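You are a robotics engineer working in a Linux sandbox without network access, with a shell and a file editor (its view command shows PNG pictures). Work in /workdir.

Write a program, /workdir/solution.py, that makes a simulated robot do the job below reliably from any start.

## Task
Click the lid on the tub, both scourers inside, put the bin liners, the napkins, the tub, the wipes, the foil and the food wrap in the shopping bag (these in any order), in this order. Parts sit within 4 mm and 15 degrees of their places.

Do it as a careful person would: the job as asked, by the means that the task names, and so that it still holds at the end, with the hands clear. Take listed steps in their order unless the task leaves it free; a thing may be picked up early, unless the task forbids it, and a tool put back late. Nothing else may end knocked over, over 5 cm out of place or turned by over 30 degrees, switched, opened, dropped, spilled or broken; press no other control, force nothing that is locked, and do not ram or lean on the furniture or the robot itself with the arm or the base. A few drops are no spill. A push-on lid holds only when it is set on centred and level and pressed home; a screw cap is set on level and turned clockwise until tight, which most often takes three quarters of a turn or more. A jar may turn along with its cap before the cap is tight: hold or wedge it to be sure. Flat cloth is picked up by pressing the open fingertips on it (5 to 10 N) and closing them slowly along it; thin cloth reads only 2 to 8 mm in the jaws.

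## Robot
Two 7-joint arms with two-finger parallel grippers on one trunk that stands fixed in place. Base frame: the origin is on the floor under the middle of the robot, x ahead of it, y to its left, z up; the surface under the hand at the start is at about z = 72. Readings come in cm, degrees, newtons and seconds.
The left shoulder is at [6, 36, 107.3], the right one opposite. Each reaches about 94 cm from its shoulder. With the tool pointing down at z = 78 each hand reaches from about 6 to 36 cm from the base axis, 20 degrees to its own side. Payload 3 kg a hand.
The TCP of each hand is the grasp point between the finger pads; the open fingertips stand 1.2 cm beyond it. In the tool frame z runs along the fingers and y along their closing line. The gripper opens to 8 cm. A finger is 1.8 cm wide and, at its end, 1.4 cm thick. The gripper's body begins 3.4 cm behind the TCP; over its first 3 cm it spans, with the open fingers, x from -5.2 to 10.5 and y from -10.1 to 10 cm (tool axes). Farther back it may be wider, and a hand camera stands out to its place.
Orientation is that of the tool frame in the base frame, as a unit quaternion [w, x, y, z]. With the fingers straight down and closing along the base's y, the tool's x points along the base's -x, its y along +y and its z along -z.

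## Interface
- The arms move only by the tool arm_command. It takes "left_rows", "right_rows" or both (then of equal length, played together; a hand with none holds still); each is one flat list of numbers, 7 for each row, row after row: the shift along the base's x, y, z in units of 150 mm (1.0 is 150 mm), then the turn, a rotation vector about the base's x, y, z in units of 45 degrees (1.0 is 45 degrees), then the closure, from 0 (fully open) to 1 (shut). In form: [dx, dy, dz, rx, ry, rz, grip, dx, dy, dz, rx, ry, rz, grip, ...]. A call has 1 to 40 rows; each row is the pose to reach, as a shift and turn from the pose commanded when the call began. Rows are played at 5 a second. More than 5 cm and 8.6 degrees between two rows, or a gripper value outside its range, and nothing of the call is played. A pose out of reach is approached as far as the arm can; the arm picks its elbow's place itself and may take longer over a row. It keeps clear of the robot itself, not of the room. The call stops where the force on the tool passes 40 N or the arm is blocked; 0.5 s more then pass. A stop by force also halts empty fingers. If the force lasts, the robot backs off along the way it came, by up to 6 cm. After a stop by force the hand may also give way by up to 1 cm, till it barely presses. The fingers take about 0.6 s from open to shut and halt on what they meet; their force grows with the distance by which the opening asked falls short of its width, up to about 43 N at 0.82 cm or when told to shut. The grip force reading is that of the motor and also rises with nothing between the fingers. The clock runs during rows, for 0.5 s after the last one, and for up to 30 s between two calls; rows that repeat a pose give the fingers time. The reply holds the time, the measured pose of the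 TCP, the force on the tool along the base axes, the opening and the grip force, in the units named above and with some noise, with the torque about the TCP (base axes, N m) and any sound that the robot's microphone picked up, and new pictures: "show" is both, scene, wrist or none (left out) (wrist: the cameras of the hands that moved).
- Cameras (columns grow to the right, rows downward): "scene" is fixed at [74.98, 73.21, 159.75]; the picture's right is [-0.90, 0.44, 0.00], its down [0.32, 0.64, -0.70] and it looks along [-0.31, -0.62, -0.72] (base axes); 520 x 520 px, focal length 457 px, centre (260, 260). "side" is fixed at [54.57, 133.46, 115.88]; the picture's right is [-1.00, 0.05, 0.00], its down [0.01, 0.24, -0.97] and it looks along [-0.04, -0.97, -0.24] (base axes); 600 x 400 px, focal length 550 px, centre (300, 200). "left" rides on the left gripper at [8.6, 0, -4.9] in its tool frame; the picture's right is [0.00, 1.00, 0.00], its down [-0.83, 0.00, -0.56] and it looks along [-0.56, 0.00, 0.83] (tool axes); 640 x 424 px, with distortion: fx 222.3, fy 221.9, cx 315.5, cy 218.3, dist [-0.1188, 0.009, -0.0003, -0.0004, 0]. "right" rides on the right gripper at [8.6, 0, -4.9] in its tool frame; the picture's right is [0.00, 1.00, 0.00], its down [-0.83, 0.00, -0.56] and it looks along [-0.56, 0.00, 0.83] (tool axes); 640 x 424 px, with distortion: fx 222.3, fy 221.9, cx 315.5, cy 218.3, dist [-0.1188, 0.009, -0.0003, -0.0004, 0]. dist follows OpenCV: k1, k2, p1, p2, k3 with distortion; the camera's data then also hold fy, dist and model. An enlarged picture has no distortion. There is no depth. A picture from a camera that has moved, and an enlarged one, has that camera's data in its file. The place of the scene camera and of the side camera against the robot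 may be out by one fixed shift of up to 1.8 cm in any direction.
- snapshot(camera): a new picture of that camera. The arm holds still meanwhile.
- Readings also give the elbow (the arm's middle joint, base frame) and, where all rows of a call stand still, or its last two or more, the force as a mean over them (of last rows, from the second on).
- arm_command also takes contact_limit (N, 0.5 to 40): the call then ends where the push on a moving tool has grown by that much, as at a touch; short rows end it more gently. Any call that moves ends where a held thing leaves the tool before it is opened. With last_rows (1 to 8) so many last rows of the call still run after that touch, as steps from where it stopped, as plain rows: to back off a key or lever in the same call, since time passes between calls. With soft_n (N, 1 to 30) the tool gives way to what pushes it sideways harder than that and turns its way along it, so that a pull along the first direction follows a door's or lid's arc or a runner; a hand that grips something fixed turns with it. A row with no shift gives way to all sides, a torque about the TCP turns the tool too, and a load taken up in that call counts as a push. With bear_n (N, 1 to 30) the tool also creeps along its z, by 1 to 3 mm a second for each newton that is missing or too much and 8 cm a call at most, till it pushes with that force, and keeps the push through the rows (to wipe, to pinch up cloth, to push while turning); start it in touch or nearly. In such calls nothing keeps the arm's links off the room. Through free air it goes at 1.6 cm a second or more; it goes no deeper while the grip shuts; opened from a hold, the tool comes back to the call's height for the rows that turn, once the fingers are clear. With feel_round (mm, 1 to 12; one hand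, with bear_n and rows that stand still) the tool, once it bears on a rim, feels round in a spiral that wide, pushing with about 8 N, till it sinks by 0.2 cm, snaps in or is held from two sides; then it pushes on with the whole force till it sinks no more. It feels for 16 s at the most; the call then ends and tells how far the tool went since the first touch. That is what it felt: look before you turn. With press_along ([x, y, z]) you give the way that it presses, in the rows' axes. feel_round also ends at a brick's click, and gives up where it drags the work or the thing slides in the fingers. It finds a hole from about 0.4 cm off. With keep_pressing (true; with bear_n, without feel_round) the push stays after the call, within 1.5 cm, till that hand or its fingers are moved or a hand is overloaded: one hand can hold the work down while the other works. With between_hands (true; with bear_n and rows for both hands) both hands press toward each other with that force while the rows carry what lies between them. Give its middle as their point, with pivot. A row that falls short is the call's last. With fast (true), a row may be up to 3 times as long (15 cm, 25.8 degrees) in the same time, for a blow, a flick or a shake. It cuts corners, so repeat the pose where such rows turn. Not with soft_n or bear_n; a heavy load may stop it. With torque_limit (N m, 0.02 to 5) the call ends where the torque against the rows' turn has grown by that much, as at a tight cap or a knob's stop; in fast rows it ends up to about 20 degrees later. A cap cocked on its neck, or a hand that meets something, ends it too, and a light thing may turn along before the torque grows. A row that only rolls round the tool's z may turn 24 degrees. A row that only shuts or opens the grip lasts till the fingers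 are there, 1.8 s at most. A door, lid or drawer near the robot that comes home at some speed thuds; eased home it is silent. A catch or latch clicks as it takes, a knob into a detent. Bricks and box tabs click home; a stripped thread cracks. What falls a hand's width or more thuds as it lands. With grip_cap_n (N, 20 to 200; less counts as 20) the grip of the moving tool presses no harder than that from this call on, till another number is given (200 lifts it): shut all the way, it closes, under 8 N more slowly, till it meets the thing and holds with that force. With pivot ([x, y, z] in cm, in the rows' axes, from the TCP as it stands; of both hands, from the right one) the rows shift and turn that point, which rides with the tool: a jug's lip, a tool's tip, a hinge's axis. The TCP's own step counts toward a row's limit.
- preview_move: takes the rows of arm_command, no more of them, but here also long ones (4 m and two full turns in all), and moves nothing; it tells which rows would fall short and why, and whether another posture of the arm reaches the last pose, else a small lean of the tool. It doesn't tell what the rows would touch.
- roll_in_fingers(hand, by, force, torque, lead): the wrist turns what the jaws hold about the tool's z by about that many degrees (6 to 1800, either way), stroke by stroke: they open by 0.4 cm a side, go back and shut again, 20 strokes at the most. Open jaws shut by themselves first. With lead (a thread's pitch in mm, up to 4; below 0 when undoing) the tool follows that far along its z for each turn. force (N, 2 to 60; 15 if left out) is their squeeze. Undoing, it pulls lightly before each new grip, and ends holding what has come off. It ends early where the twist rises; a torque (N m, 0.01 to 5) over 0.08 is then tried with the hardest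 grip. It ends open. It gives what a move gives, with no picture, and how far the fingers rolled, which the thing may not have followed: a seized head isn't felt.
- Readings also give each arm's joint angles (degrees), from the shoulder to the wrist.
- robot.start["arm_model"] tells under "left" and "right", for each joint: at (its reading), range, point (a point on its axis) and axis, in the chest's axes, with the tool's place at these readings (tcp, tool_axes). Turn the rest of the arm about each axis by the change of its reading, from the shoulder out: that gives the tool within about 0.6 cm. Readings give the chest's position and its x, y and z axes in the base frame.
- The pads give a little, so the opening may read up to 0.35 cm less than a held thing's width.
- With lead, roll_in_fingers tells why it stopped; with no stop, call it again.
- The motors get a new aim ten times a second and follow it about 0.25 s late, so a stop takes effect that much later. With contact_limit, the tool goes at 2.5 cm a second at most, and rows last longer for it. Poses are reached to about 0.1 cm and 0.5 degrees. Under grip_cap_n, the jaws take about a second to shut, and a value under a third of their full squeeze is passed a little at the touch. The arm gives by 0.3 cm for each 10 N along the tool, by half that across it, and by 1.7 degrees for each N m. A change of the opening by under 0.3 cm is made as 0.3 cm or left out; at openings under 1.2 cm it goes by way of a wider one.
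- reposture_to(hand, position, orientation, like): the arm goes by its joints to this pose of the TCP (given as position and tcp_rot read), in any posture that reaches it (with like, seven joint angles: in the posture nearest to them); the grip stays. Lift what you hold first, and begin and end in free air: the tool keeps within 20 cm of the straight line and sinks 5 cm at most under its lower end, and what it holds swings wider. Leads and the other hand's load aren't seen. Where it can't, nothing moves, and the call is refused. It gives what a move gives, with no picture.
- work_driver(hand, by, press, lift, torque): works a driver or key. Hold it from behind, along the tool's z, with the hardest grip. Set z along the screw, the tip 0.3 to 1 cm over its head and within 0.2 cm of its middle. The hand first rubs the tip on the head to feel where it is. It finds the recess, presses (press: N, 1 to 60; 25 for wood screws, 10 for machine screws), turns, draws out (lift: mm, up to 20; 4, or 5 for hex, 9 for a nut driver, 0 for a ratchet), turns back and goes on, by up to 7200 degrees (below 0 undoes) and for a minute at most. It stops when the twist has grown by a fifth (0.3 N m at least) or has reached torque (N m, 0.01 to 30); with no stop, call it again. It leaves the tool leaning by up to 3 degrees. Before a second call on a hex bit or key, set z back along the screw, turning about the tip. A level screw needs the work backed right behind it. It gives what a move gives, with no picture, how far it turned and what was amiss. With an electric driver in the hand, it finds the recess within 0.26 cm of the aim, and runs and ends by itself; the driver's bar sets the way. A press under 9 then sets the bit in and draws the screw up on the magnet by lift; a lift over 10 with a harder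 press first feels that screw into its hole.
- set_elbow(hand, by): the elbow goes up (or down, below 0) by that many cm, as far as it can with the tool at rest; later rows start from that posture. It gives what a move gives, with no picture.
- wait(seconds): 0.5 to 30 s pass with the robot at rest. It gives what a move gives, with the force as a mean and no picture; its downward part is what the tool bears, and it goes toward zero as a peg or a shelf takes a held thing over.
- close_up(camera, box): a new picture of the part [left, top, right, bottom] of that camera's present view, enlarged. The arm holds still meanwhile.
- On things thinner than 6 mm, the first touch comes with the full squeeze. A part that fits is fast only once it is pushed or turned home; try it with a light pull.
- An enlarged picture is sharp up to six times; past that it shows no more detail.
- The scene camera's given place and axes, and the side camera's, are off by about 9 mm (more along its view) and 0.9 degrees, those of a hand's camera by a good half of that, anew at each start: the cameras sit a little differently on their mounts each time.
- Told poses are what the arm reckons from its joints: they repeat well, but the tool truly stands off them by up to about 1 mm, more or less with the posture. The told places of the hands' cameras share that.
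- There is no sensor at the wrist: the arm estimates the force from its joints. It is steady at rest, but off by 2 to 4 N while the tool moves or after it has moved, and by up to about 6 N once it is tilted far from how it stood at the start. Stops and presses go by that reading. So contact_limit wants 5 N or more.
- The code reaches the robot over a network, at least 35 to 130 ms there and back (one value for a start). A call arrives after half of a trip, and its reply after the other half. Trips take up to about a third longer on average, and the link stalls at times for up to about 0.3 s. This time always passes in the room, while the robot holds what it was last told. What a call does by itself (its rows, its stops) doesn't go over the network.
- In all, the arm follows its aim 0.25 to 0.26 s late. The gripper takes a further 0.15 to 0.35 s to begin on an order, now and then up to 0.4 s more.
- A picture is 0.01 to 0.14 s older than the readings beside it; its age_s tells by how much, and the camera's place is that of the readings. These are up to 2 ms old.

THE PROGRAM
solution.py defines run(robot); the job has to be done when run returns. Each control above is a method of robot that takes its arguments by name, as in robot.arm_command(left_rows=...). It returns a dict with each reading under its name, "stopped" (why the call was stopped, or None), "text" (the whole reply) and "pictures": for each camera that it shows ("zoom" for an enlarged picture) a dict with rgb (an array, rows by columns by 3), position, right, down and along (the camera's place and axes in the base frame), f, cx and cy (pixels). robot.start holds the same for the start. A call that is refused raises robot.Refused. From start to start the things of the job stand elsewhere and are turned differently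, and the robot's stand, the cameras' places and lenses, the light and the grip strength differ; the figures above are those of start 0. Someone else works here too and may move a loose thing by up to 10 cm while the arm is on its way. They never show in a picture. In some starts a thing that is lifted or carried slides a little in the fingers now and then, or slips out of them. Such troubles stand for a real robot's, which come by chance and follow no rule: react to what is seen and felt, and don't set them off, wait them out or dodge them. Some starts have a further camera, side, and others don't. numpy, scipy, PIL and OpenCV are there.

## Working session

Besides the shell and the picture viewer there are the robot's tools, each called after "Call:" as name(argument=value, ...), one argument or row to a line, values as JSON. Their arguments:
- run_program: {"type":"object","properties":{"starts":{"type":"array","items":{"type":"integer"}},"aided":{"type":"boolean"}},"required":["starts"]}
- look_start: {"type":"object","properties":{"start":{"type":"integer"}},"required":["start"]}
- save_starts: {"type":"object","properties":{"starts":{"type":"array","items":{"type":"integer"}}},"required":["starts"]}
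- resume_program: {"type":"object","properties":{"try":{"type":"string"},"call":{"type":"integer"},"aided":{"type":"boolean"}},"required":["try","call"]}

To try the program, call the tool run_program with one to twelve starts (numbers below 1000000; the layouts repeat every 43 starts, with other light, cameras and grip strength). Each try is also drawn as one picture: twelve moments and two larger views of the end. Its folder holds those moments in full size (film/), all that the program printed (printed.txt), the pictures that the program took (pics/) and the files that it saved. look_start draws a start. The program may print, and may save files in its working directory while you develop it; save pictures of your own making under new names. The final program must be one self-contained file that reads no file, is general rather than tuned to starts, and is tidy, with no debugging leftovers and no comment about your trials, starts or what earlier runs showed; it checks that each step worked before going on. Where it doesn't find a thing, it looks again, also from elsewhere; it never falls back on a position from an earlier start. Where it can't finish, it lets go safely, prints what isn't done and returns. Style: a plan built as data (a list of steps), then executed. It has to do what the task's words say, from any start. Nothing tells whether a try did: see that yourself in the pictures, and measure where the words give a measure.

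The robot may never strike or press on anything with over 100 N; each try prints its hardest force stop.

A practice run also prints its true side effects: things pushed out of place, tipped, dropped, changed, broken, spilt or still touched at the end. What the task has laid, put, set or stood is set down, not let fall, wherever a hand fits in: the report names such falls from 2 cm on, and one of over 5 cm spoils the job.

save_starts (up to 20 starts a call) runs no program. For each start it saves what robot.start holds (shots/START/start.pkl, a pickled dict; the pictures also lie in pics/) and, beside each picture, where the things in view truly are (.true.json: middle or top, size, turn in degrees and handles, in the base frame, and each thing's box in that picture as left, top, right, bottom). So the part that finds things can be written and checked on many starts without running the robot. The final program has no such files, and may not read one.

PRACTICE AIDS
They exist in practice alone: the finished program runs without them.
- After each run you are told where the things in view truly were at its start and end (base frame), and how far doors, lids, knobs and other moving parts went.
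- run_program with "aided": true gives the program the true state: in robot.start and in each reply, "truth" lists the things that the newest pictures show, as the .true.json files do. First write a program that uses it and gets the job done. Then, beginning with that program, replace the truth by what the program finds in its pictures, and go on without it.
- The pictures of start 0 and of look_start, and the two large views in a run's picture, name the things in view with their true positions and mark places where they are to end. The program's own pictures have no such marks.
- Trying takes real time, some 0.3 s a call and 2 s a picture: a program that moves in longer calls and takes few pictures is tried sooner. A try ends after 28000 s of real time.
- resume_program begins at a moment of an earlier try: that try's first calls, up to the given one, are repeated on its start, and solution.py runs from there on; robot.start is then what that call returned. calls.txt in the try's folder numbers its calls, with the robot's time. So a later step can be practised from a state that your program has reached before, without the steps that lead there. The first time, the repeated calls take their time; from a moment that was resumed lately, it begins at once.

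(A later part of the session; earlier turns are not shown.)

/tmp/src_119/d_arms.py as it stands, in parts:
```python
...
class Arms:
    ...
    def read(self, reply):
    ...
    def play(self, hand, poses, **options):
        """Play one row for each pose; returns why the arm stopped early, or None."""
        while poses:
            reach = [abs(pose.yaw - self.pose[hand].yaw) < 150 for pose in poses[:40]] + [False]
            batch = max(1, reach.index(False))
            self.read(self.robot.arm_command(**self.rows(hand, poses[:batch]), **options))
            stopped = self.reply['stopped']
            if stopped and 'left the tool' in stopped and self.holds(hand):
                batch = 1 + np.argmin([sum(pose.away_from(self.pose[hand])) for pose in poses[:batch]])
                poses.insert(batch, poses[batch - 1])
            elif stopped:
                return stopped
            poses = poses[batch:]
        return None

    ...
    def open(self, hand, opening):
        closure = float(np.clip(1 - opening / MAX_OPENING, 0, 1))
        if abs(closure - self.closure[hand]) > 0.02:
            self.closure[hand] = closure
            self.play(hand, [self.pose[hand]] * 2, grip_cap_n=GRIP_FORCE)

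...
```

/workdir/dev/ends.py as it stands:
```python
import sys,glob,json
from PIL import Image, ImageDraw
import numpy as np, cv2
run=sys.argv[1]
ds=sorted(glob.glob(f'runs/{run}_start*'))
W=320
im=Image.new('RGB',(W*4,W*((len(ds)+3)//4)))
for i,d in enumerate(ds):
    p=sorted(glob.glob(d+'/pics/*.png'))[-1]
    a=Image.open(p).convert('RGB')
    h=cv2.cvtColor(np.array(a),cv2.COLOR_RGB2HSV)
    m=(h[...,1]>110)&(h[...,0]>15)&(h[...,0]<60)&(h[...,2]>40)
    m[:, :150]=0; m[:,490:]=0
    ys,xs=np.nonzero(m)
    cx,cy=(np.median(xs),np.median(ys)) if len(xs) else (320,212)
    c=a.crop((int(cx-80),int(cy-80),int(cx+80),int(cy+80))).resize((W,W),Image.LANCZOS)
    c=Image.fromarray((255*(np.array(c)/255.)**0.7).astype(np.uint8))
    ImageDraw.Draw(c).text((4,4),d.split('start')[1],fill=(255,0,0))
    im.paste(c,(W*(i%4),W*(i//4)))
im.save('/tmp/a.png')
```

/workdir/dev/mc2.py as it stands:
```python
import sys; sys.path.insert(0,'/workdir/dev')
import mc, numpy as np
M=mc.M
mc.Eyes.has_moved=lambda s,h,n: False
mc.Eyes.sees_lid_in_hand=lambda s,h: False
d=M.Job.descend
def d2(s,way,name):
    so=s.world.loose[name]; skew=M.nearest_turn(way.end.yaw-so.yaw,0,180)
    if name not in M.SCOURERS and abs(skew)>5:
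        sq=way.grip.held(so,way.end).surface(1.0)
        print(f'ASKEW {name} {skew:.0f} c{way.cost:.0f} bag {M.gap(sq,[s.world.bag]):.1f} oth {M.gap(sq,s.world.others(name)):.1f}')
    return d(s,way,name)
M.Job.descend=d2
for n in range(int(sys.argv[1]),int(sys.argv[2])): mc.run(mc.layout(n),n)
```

View /workdir/runs/122_start1077/film.png

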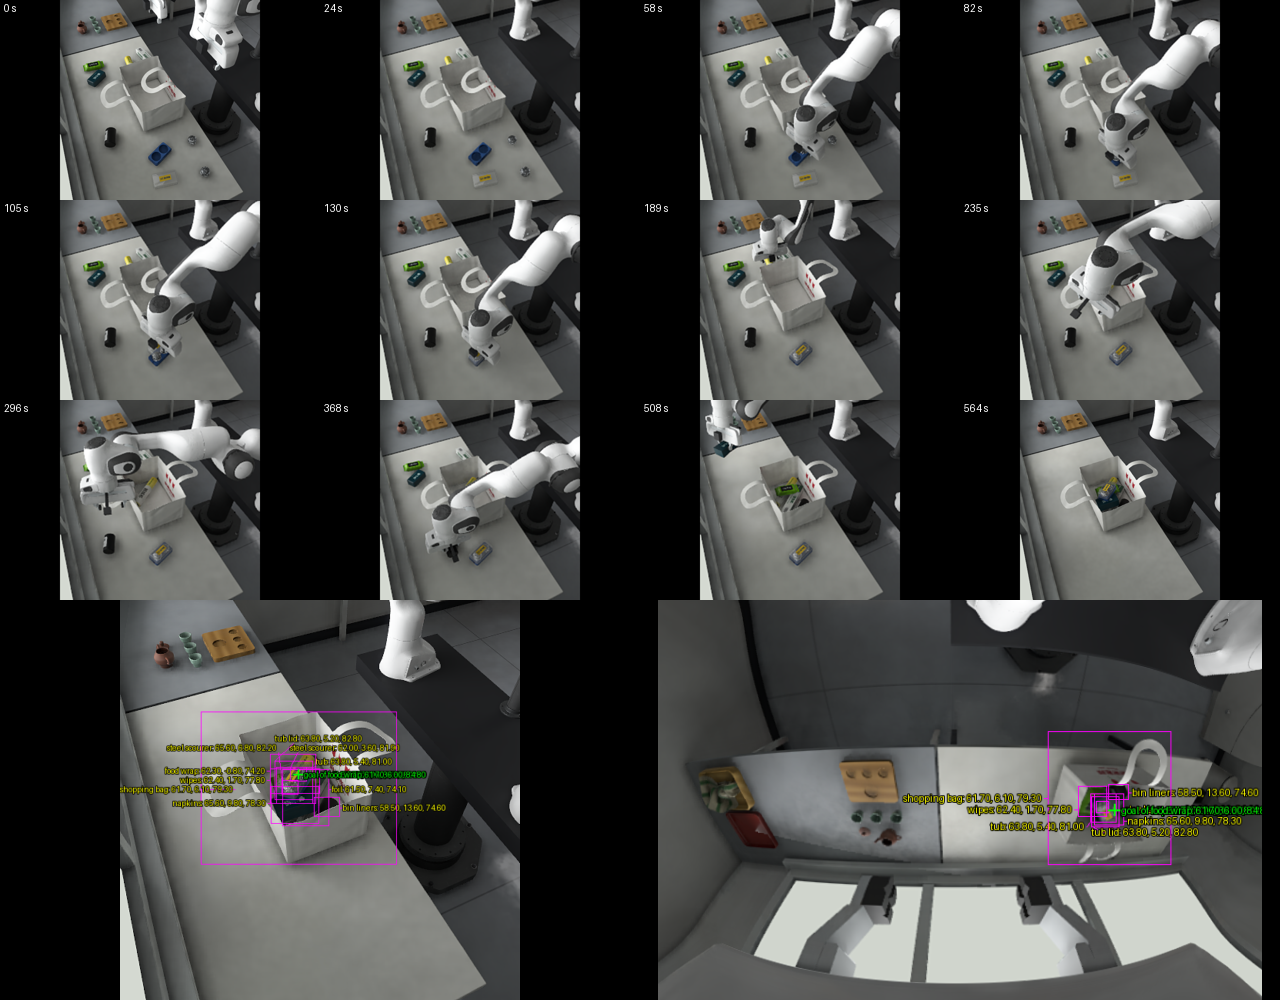

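```bash
cd /workdir && grep -B7 -A2 "REFUSED" runs/080_start81/log.txt | cut -c1-330 | tail -12; awk 'NR>=150 && NR<=200 {printf "%s:%s:%s ", $1,$2,substr($4,1,3)}' runs/122_start1077/calls.txt; ls runs/122_start1077/pics | grep png | sed 's/.png//' | awk -F_ '$1>=165 && $1<=235' | tr '\n' ' '
```

```text
#1 t=414.8 r 15 [37.01, -45.08, 101.99] F [0.5, -1.0, 0.4] w 4.1 ff 19.3 q [-28, -39, 11, 162, 9, 57, -24] 
#2 t=418.3 r 15 [41.0, -46.99, 102.02] F [0.3, 4.2, -1.3] w 4.1 ff 19.5 q [-28, 18, -19, 129, 54, 123, -67] 
#3 t=418.3 REFUSED arm_command row 2 steps farther than a row can; nothing moved
150:200.9:arm 151:202.0:arm 152:202.1:pre 153:204.1:arm 154:206.2:arm 155:206.2:sna 156:207.4:pre 157:208.2:arm 158:211.3:arm 159:214.0:arm 160:215.1:arm 161:216.2:arm 162:217.2:arm 163:219.2:arm 164:219.2:sna 165:220.9:pre 166:222.4:arm 167:222.5:sna 168:224.8:pre 169:225.0:pre 170:229.5:arm 171:229.6:pre 172:234.6:arm 173:236.0:arm 174:236.0:sna 175:245.4:pre 176:245.5:pre 177:246.9:pre 178:246.9:sna 179:248.9:pre 180:253.9:arm 181:253.9:sna 182:260.5:pre 183:264.0:pre 184:269.1:arm 185:270.4:arm 186:274.2:arm 187:277.1:arm 188:280.1:arm 189:282.6:arm 190:284.1:arm 191:285.9:arm 192:285.9:sna 193:287.1:pre 194:290.7:arm 195:292.3:arm 196:292.3:sna 197:295.5:pre 198:299.5:arm 199:299.7:sna 200:314.0:pre 169_right 175_right 184_right 194_right 198_right 206_left 210_left 214_left 227_left 232_left 
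```

```bash
cd /workdir && python3 - <<'E'
def sub(f,a,b):
    s=open(f).read(); assert s.count(a)==1,(f,a); open(f,'w').write(s.replace(a,b))
sub('src/d_arms.py','''                poses.insert(batch, poses[batch - 1])
            elif stopped:
                return stopped
            poses = poses[batch:]
''','''            elif stopped or batch == len(poses):
                return stopped
            poses = poses[batch - 1:]       # the arm may not be quite at the last pose yet
''')
E
sed -n '/def play/,/return None/p' src/d_arms.py; export OMP_NUM_THREADS=1; timeout 300 python3 dev/mc2.py 0 6 | cut -c1-150; dev/build.sh final; awk 'length>120{print FILENAME": "FNR}' solution.py
```

```text
    def play(self, hand, poses, **options):
        """Play one row for each pose; returns why the arm stopped early, or None."""
        while poses:
            reach = [abs(pose.yaw - self.pose[hand].yaw) < 150 for pose in poses[:40]] + [False]
            batch = max(1, reach.index(False))
            self.read(self.robot.arm_command(**self.rows(hand, poses[:batch]), **options))
            stopped = self.reply['stopped']
            if stopped and 'left the tool' in stopped and self.holds(hand):
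                batch = 1 + np.argmin([sum(pose.away_from(self.pose[hand])) for pose in poses[:batch]])
            elif stopped or batch == len(poses):
                return stopped
            poses = poses[batch - 1:]       # the arm may not be quite at the last pose yet
        return None
0 | cpu 14 | end 328.0 | shoves | 0 | spots | 0 | ok
1 | cpu 15 | end 319.2 | shoves | 0 | spots | 0 | ok
2 | cpu 11 | end 323.0 | shoves | 0 | spots | 0 | ok
3 | cpu 13 | end 314.4 | shoves | 0 | spots | 0 | ok
4 | cpu 10 | end 322.2 | shoves | 0 | spots | 0 | ok
5 | cpu 62 | end 354.8 | shoves | 0 | spots | 1 | ok
```

Call:
run_program(
  starts=[1082,1083,1084,1085,1087,1088,1089,1090,1091,1093,1094,1120],
  aided=false,
)

```text
start 1082: the program ran to its end; ended at 458 s after 377 calls; force stops 0; side effects: none; picture: runs/123_start1082/film.png
truly, at the start (base frame, cm): tub middle [39.6, 16.6, 73.0], turned 133.0 degrees; steel scourer middle [39.3, 40.7, 73.7], turned 142.0 degrees; steel scourer middle [51.7, 19.4, 73.7], turned -32.0 degrees; tub lid middle [64.1, 24.3, 73.4], turned -29.0 degrees; bin liners middle [70.2, 10.4, 74.6], turned 49.0 degrees; shopping bag middle [47.4, -9.0, 79.2]; napkins middle [72.4, -26.3, 74.1], turned 104.0 degrees; wipes middle [57.4, -50.0, 73.6], turned -111.0 degrees; foil middle [36.5, -38.8, 74.1], turned -92.0 degrees; food wrap middle [46.1, -40.9, 74.1], turned 2.0 degrees
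truly, at the end (base frame, cm): tub middle [48.9, -9.8, 81.0], turned -142.0 degrees; steel scourer middle [47.0, -11.6, 81.9], turned -175.0 degrees; steel scourer middle [50.8, -8.6, 82.2], turned 72.0 degrees; tub lid middle [48.9, -10.0, 82.8], turned 38.0 degrees; bin liners middle [43.8, -1.2, 74.6], turned -46.0 degrees; shopping bag middle [46.8, -8.9, 79.3]; napkins middle [50.8, -5.4, 78.3]; wipes middle [47.3, -13.5, 77.8]; foil middle [46.8, -7.8, 74.1], turned -137.0 degrees; food wrap middle [47.2, -16.5, 74.2], turned 128.0 degrees
Setback: the place of the lid has changed
Done.

start 1083: the program ran to its end; ended at 454 s after 377 calls; force stops 0; side effects: none; picture: runs/123_start1083/film.png
truly, at the start (base frame, cm): tub middle [43.8, 28.5, 73.0], turned -180.0 degrees; steel scourer middle [61.2, 23.3, 73.7], turned 29.0 degrees; steel scourer middle [33.4, 42.9, 73.7], turned -146.0 degrees; tub lid middle [50.0, 41.0, 73.4], turned -89.0 degrees; bin liners middle [63.7, 40.8, 74.6], turned -56.0 degrees; shopping bag middle [47.4, 1.0, 79.2]; napkins middle [73.8, -14.0, 74.1], turned 51.0 degrees; wipes middle [55.9, -36.6, 73.6], turned -34.0 degrees; foil middle [36.2, -40.2, 74.1], turned -85.0 degrees; food wrap middle [43.9, -29.5, 74.1], turned -177.0 degrees
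truly, at the end (base frame, cm): tub middle [48.6, 0.0, 81.0], turned -142.0 degrees; steel scourer middle [46.7, -1.7, 82.0], turned -16.0 degrees; steel scourer middle [50.6, 1.3, 82.1], turned -108.0 degrees; tub lid middle [48.7, -0.2, 82.8], turned -142.0 degrees; bin liners middle [44.0, 8.8, 74.6], turned -46.0 degrees; shopping bag middle [46.7, 1.0, 79.3]; napkins middle [50.2, 4.4, 78.3]; wipes middle [47.1, -3.7, 77.8]; foil middle [46.1, 2.3, 74.2], turned 42.0 degrees; food wrap middle [47.6, -5.8, 74.2], turned 129.0 degrees
Setback: the foil slipped out
Done.

start 1084: the program ran to its end; ended at 604 s after 464 calls; force stops 0; side effects: none; picture: runs/123_start1084/film.png
truly, at the start (base frame, cm): tub middle [59.1, 35.0, 73.0], turned 86.0 degrees; steel scourer middle [50.6, 34.7, 73.7], turned 117.0 degrees; steel scourer middle [73.4, 34.5, 73.7], turned 67.0 degrees; tub lid middle [79.3, 24.3, 73.4], turned 144.0 degrees; bin liners middle [62.4, 54.9, 74.6], turned 70.0 degrees; shopping bag middle [62.4, 6.0, 79.2]; napkins middle [89.2, -13.9, 74.1], turned -95.0 degrees; wipes middle [67.0, -30.5, 73.6], turned 85.0 degrees; foil middle [61.7, -18.8, 74.1], turned 1.0 degrees; food wrap middle [68.4, -41.2, 74.1], turned 98.0 degrees
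truly, at the end (base frame, cm): tub middle [63.4, 5.6, 81.0], turned 40.0 degrees; steel scourer middle [65.4, 6.8, 82.2], turned 164.0 degrees; steel scourer middle [61.6, 3.7, 81.9], turned -174.0 degrees; tub lid middle [63.5, 5.3, 82.8], turned 40.0 degrees; bin liners middle [58.8, 14.4, 74.6], turned -46.0 degrees; shopping bag middle [61.7, 6.1, 79.3]; napkins middle [65.4, 9.7, 78.3]; wipes middle [62.2, 1.8, 77.8]; foil middle [61.2, 7.2, 74.1], turned 41.0 degrees; food wrap middle [62.2, -0.6, 74.2], turned 129.0 degrees
Setback: the left hand stopped: stopped in row 3 (left hand): the held thing left the tool; the commanded pose is now the measured one
Done.

start 1085: the program ran to its end; ended at 553 s after 425 calls; force stops 0; side effects: none; picture: runs/123_start1085/film.png
truly, at the start (base frame, cm): tub middle [38.7, 65.8, 73.0], turned -15.0 degrees; steel scourer middle [50.7, 72.9, 73.7], turned 163.0 degrees; steel scourer middle [41.0, 56.9, 73.7], turned 24.0 degrees; tub lid middle [63.4, 48.4, 73.4], turned 69.0 degrees; bin liners middle [61.8, 77.6, 74.6], turned 129.0 degrees; shopping bag middle [42.4, 36.0, 79.2]; napkins middle [65.8, 6.8, 74.1], turned 78.0 degrees; wipes middle [53.5, 6.9, 73.6], turned 171.0 degrees; foil middle [31.5, 3.5, 74.1], turned -91.0 degrees; food wrap middle [43.9, 1.0, 74.1], turned -1.0 degrees
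truly, at the end (base frame, cm): tub middle [43.8, 35.3, 81.1], turned 40.0 degrees; steel scourer middle [45.7, 36.6, 82.2], turned -155.0 degrees; steel scourer middle [42.0, 33.5, 82.0], turned 149.0 degrees; tub lid middle [43.8, 35.1, 82.9], turned 40.0 degrees; bin liners middle [38.7, 44.2, 74.6], turned -46.0 degrees; shopping bag middle [41.7, 36.0, 79.3]; napkins middle [45.7, 38.7, 78.3]; wipes middle [42.4, 31.2, 77.8]; foil middle [41.7, 37.3, 74.2], turned -138.0 degrees; food wrap middle [42.2, 29.1, 74.2], turned 128.0 degrees
Setback: the place of the wipes has changed
Done.

start 1087: the program ran to its end; ended at 507 s after 384 calls; force stops 0; side effects: none; picture: runs/123_start1087/film.png
truly, at the start (base frame, cm): tub middle [69.3, 23.3, 73.0], turned -108.0 degrees; steel scourer middle [50.6, 34.2, 73.7], turned 61.0 degrees; steel scourer middle [52.4, 19.6, 73.7], turned 50.0 degrees; tub lid middle [64.0, 38.0, 73.4], turned -130.0 degrees; bin liners middle [80.4, 18.6, 74.6], turned 107.0 degrees; shopping bag middle [62.4, -4.0, 79.2]; napkins middle [85.0, -24.4, 74.1], turned 144.0 degrees; wipes middle [84.2, -50.6, 73.6], turned 31.0 degrees; foil middle [52.6, -41.1, 74.1], turned -95.0 degrees; food wrap middle [60.5, -41.1, 74.1], turned -174.0 degrees
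truly, at the end (base frame, cm): tub middle [64.0, -4.7, 81.0], turned 38.0 degrees; steel scourer middle [62.1, -6.4, 81.9], turned -138.0 degrees; steel scourer middle [66.1, -3.4, 82.2], turned 140.0 degrees; tub lid middle [64.1, -4.9, 82.8], turned 38.0 degrees; bin liners middle [59.3, 4.3, 74.6], turned -46.0 degrees; shopping bag middle [61.8, -3.8, 79.3]; napkins middle [65.7, -0.5, 78.3]; wipes middle [62.8, -8.4, 77.8]; foil middle [61.8, -2.7, 74.2], turned -139.0 degrees; food wrap middle [62.5, -11.2, 74.2], turned 128.0 degrees
Done.

start 1088: the program ran to its end; ended at 493 s after 399 calls; force stops 0; side effects: none; picture: runs/123_start1088/film.png
truly, at the start (base frame, cm): tub middle [55.5, 19.7, 73.0], turned -29.0 degrees; steel scourer middle [41.7, 16.4, 73.7], turned 20.0 degrees; steel scourer middle [56.0, 39.9, 73.7], turned -85.0 degrees; tub lid middle [45.2, 33.5, 73.4], turned -9.0 degrees; bin liners middle [75.2, 20.1, 74.6], turned -157.0 degrees; shopping bag middle [52.4, -4.0, 79.2]; napkins middle [67.8, -33.1, 74.1], turned -118.0 degrees; wipes middle [65.3, -49.1, 73.6], turned 130.0 degrees; foil middle [42.1, -40.0, 74.1], turned -93.0 degrees; food wrap middle [52.5, -39.9, 74.1], turned -167.0 degrees
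truly, at the end (base frame, cm): tub middle [53.8, -4.8, 81.0], turned 39.0 degrees; steel scourer middle [55.6, -3.5, 82.2], turned 147.0 degrees; steel scourer middle [51.8, -6.5, 81.9], turned 13.0 degrees; tub lid middle [53.8, -5.0, 82.8], turned 39.0 degrees; bin liners middle [49.6, 3.5, 74.6], turned -47.0 degrees; shopping bag middle [51.7, -3.7, 79.3]; napkins middle [56.4, -0.4, 78.3]; wipes middle [52.2, -8.5, 77.8]; foil middle [52.2, -2.7, 74.1], turned -139.0 degrees; food wrap middle [52.6, -11.3, 74.2], turned -51.0 degrees
Setback: the left hand stopped: stopped in row 5 (left hand): the held thing left the tool; the commanded pose is now the measured one
Setback: the right hand stopped: stopped in row 5 (right hand): the held thing left the tool; the commanded pose is now the measured one
Done.

start 1089: the program ran to its end; ended at 698 s after 565 calls; force stops 0; side effects: none; picture: runs/123_start1089/film.png
truly, at the start (base frame, cm): tub middle [69.6, 9.3, 73.0], turned 56.0 degrees; steel scourer middle [49.4, 32.4, 73.7], turned -153.0 degrees; steel scourer middle [40.4, 15.7, 73.7], turned 147.0 degrees; tub lid middle [68.8, 24.9, 73.4], turned -34.0 degrees; bin liners middle [47.9, 22.5, 74.6], turned -2.0 degrees; shopping bag middle [52.4, -4.0, 79.2]; napkins middle [72.3, -21.6, 74.1], turned -153.0 degrees; wipes middle [68.7, -40.5, 73.6], turned 156.0 degrees; foil middle [43.0, -40.6, 74.1], turned -81.0 degrees; food wrap middle [50.7, -37.7, 74.1], turned -180.0 degrees
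truly, at the end (base frame, cm): tub middle [54.0, -4.9, 81.0], turned -138.0 degrees; steel scourer middle [52.2, -6.8, 81.9], turned 9.0 degrees; steel scourer middle [56.0, -3.6, 82.1], turned -126.0 degrees; tub lid middle [54.1, -5.1, 82.8], turned 42.0 degrees; bin liners middle [49.1, 3.8, 74.6], turned -47.0 degrees; shopping bag middle [51.8, -3.9, 79.3]; napkins middle [55.8, -0.4, 78.3]; wipes middle [52.4, -8.6, 77.8]; foil middle [51.3, -3.0, 74.1], turned 42.0 degrees; food wrap middle [52.5, -11.0, 74.2], turned 129.0 degrees
Setback: the hand met something over the second scourer
Done.

start 1090: the program ran to its end; ended at 455 s after 376 calls; force stops 0; side effects: none; picture: runs/123_start1090/film.png
truly, at the start (base frame, cm): tub middle [68.2, 35.8, 73.0], turned -47.0 degrees; steel scourer middle [74.6, 23.5, 73.7], turned 7.0 degrees; steel scourer middle [51.2, 21.6, 73.7], turned 28.0 degrees; tub lid middle [55.0, 35.9, 73.4], turned 0.0 degrees; bin liners middle [61.9, 20.5, 74.6], turned -36.0 degrees; shopping bag middle [62.4, -4.0, 79.2]; napkins middle [85.1, -22.1, 74.1], turned 40.0 degrees; wipes middle [91.0, -37.6, 73.6], turned 77.0 degrees; foil middle [50.7, -36.5, 74.1], turned -97.0 degrees; food wrap middle [59.5, -32.4, 74.1], turned 178.0 degrees
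truly, at the end (base frame, cm): tub middle [64.0, -4.8, 81.0], turned 40.0 degrees; steel scourer middle [65.9, -3.4, 82.2], turned 110.0 degrees; steel scourer middle [62.1, -6.6, 81.9], turned 97.0 degrees; tub lid middle [64.0, -4.9, 82.8], turned 40.0 degrees; bin liners middle [58.8, 4.0, 74.6], turned -47.0 degrees; shopping bag middle [61.8, -3.9, 79.3]; napkins middle [65.6, -0.6, 78.3]; wipes middle [62.7, -8.5, 77.8]; foil middle [61.8, -2.8, 74.1], turned -136.0 degrees; food wrap middle [62.6, -11.2, 74.2], turned 130.0 degrees
Done.

start 1091: the program ran to its end; ended at 583 s after 442 calls; force stops 0; side effects: none; picture: runs/123_start1091/film.png
truly, at the start (base frame, cm): tub middle [53.8, 9.1, 73.0], turned -77.0 degrees; steel scourer middle [72.7, -3.3, 73.7], turned 98.0 degrees; steel scourer middle [55.5, -5.7, 73.7], turned -105.0 degrees; tub lid middle [41.1, 11.7, 73.4], turned -25.0 degrees; bin liners middle [46.5, -8.1, 74.6], turned -85.0 degrees; shopping bag middle [47.5, -29.0, 79.2]; napkins middle [59.1, -52.3, 74.1], turned 38.0 degrees; wipes middle [57.6, -66.7, 73.6], turned -67.0 degrees; foil middle [36.6, -70.0, 74.1], turned -77.0 degrees; food wrap middle [46.5, -60.3, 74.1], turned 178.0 degrees
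truly, at the end (base frame, cm): tub middle [49.0, -30.0, 81.0], turned -141.0 degrees; steel scourer middle [51.0, -28.7, 82.1], turned 51.0 degrees; steel scourer middle [47.2, -31.7, 81.9], turned -95.0 degrees; tub lid middle [49.1, -30.2, 82.8], turned -141.0 degrees; bin liners middle [44.1, -20.8, 74.6], turned -45.0 degrees; shopping bag middle [46.8, -29.0, 79.3]; napkins middle [50.7, -25.5, 78.3]; wipes middle [47.5, -33.6, 77.8]; foil middle [46.6, -27.6, 74.2], turned -139.0 degrees; food wrap middle [47.6, -36.0, 74.2], turned 129.0 degrees
Setback: the right hand stopped: stopped in row 4 (right hand): the held thing left the tool; the commanded pose is now the measured one
Done.

start 1093: the program ran to its end; ended at 429 s after 351 calls; force stops 0; side effects: none; picture: runs/123_start1093/film.png
truly, at the start (base frame, cm): tub middle [60.7, 37.8, 73.0], turned 3.0 degrees; steel scourer middle [45.9, 40.1, 73.7], turned -108.0 degrees; steel scourer middle [46.6, 24.4, 73.7], turned 115.0 degrees; tub lid middle [68.0, 16.0, 73.4], turned -17.0 degrees; bin liners middle [48.0, 49.7, 74.6], turned -109.0 degrees; shopping bag middle [47.4, 1.0, 79.2]; napkins middle [67.0, -13.0, 74.1], turned 151.0 degrees; wipes middle [63.4, -40.2, 73.6], turned -93.0 degrees; foil middle [39.7, -31.8, 74.1], turned -84.0 degrees; food wrap middle [49.3, -26.9, 74.1], turned 7.0 degrees
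truly, at the end (base frame, cm): tub middle [48.7, -0.1, 81.1], turned 36.0 degrees; steel scourer middle [46.8, -1.8, 82.0], turned -110.0 degrees; steel scourer middle [50.7, 1.1, 82.2], turned 64.0 degrees; tub lid middle [48.8, -0.4, 82.8], turned 37.0 degrees; bin liners middle [44.0, 8.9, 74.6], turned -46.0 degrees; shopping bag middle [46.9, 0.9, 79.3]; napkins middle [50.7, 3.6, 78.2]; wipes middle [47.4, -3.8, 77.8]; foil middle [46.2, 2.1, 74.1], turned -139.0 degrees; food wrap middle [47.6, -6.0, 74.2], turned 130.0 degrees
Done.

start 1094: the program ran to its end; ended at 474 s after 366 calls; force stops 0; side effects: none; picture: runs/123_start1094/film.png
truly, at the start (base frame, cm): tub middle [68.1, 27.3, 73.0], turned 23.0 degrees; steel scourer middle [53.6, 29.2, 73.7], turned 88.0 degrees; steel scourer middle [45.8, 26.3, 73.7], turned 134.0 degrees; tub lid middle [57.4, 39.8, 73.4], turned 141.0 degrees; bin liners middle [85.6, 33.1, 74.6], turned 126.0 degrees; shopping bag middle [57.4, 1.0, 79.2]; napkins middle [79.9, -18.1, 74.1], turned 35.0 degrees; wipes middle [63.0, -39.4, 73.6], turned 1.0 degrees; foil middle [53.3, -33.9, 74.1], turned 75.0 degrees; food wrap middle [78.7, -42.3, 74.1], turned 26.0 degrees
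truly, at the end (base frame, cm): tub middle [58.2, -0.2, 81.0], turned -142.0 degrees; steel scourer middle [56.2, -1.9, 81.9], turned -48.0 degrees; steel scourer middle [60.1, 1.1, 82.2], turned -66.0 degrees; tub lid middle [58.2, -0.4, 82.8], turned 37.0 degrees; bin liners middle [53.7, 9.1, 74.6], turned -46.0 degrees; shopping bag middle [56.7, 1.1, 79.3]; napkins middle [60.4, 4.5, 78.3]; wipes middle [57.2, -3.7, 77.8]; foil middle [56.3, 2.3, 74.2], turned 40.0 degrees; food wrap middle [57.6, -5.8, 74.2], turned -51.0 degrees
Done.

start 1120: the program ran to its end; ended at 485 s after 385 calls; force stops 0; side effects: none; picture: runs/123_start1120/film.png
truly, at the start (base frame, cm): tub middle [70.4, 36.3, 73.0], turned 23.0 degrees; steel scourer middle [56.0, 52.4, 73.7], turned -117.0 degrees; steel scourer middle [53.5, 36.6, 73.7], turned -57.0 degrees; tub lid middle [73.3, 48.0, 73.4], turned -12.0 degrees; bin liners middle [88.9, 19.5, 74.6], turned 162.0 degrees; shopping bag middle [62.4, 6.0, 79.2]; napkins middle [85.3, -22.7, 74.1], turned 36.0 degrees; wipes middle [84.5, -34.4, 73.6], turned -95.0 degrees; foil middle [51.1, -26.3, 74.1], turned -80.0 degrees; food wrap middle [63.4, -21.7, 74.1], turned 176.0 degrees
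truly, at the end (base frame, cm): tub middle [64.0, 5.4, 81.1], turned 40.0 degrees; steel scourer middle [65.9, 6.7, 82.3], turned -105.0 degrees; steel scourer middle [62.1, 3.6, 82.0], turned -16.0 degrees; tub lid middle [64.0, 5.2, 82.9], turned 40.0 degrees; bin liners middle [58.7, 14.1, 74.6], turned -45.0 degrees; shopping bag middle [61.7, 6.1, 79.3]; napkins middle [65.8, 8.9, 78.3]; wipes middle [62.5, 1.6, 77.8]; foil middle [61.8, 7.2, 74.1], turned -139.0 degrees; food wrap middle [62.5, -0.8, 74.2], turned 129.0 degrees
Done.
```

```bash
cd /workdir && cp solution.py dev/fallback_123.py; ls runs/123_start1089/pics | grep png | sed 's/.png//' | awk -F_ '$1<=330{printf "%s%s ", $1, substr($2,1,1)}'; cat > /tmp/mm.py <<'E'
import cv2,numpy as np,sys,glob
fs=[f for f in sorted(glob.glob(f'/workdir/runs/{sys.argv[1]}/pics/*.png')) if int(sys.argv[2])<=int(f.split('/')[-1][:3])<=int(sys.argv[3])]
fs=fs[::int(sys.argv[4])][:30]; ims=[]
for f in fs:
    im=cv2.imread(f); im=cv2.resize(im[60:400,130:510],(266,238),interpolation=cv2.INTER_AREA); cv2.putText(im,f.split('/')[-1][:5],(3,16),0,0.55,(0,0,255),2); ims.append(im)
while len(ims)%6: ims.append(ims[0]*0)
cv2.imwrite('/tmp/a.png',np.vstack([np.hstack(ims[i:i+6]) for i in range(0,len(ims),6)]))
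E
python3 /tmp/mm.py 123_start1089 10 330 2
```

```text
000l 000r 000s 000s 005r 009r 014l 017l 021l 024l 029l 034l 039l 048l 058l 063l 068l 077l 086l 092l 097l 103l 113l 116l 125l 130l 136l 144l 153l 158l 163l 171l 180l 184l 190l 198l 206l 212l 216l 221l 225l 231l 236l 250l 255l 259l 272l 280l 285l 298l 301l 309l 316l 320l 325l 
```

View /tmp/a.png

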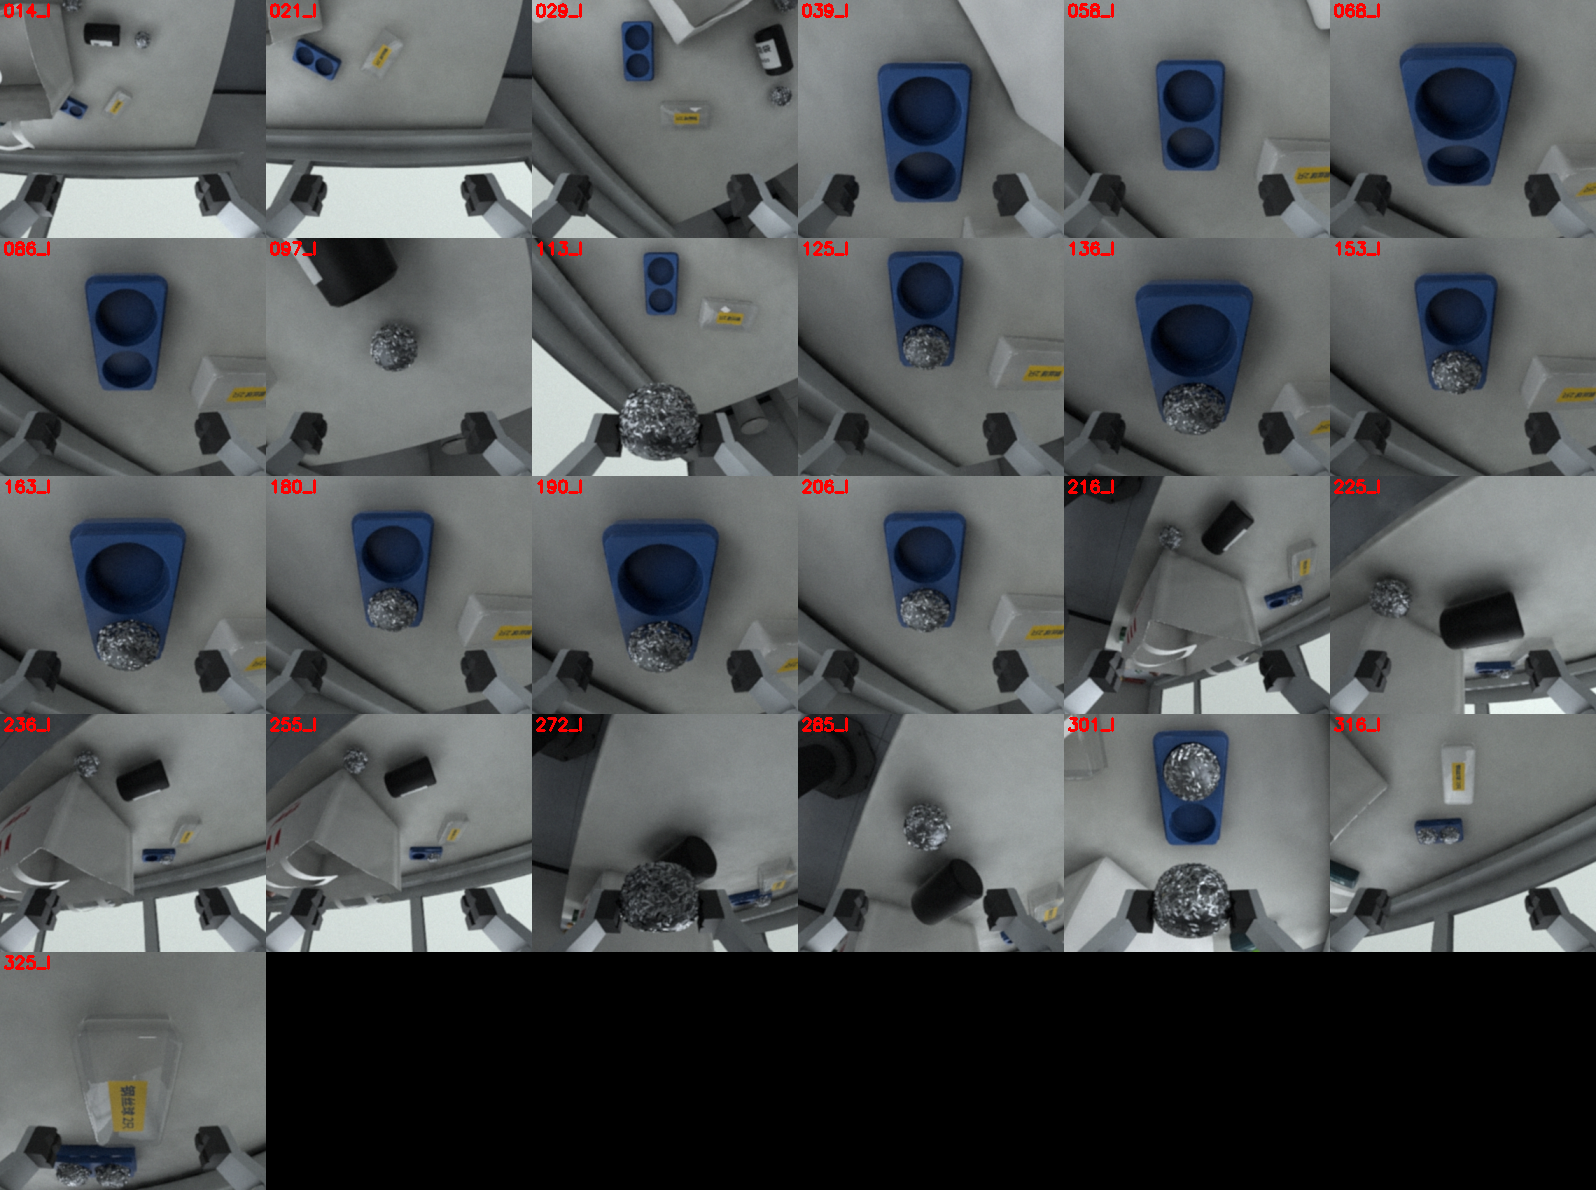

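```bash
cd /workdir; ls; cmp solution.py dev/fallback_123.py && echo same; export OMP_NUM_THREADS=1; python3 dev/ends.py 123; wc -l src/*.py
```

```text
dev
pics
runs
shots
solution.py
src
start0
same
   220 src/a_geometry.py
   161 src/b_world.py
   438 src/c_planner.py
   209 src/d_arms.py
   545 src/e_eyes.py
   512 src/f_job.py
  2085 total
```

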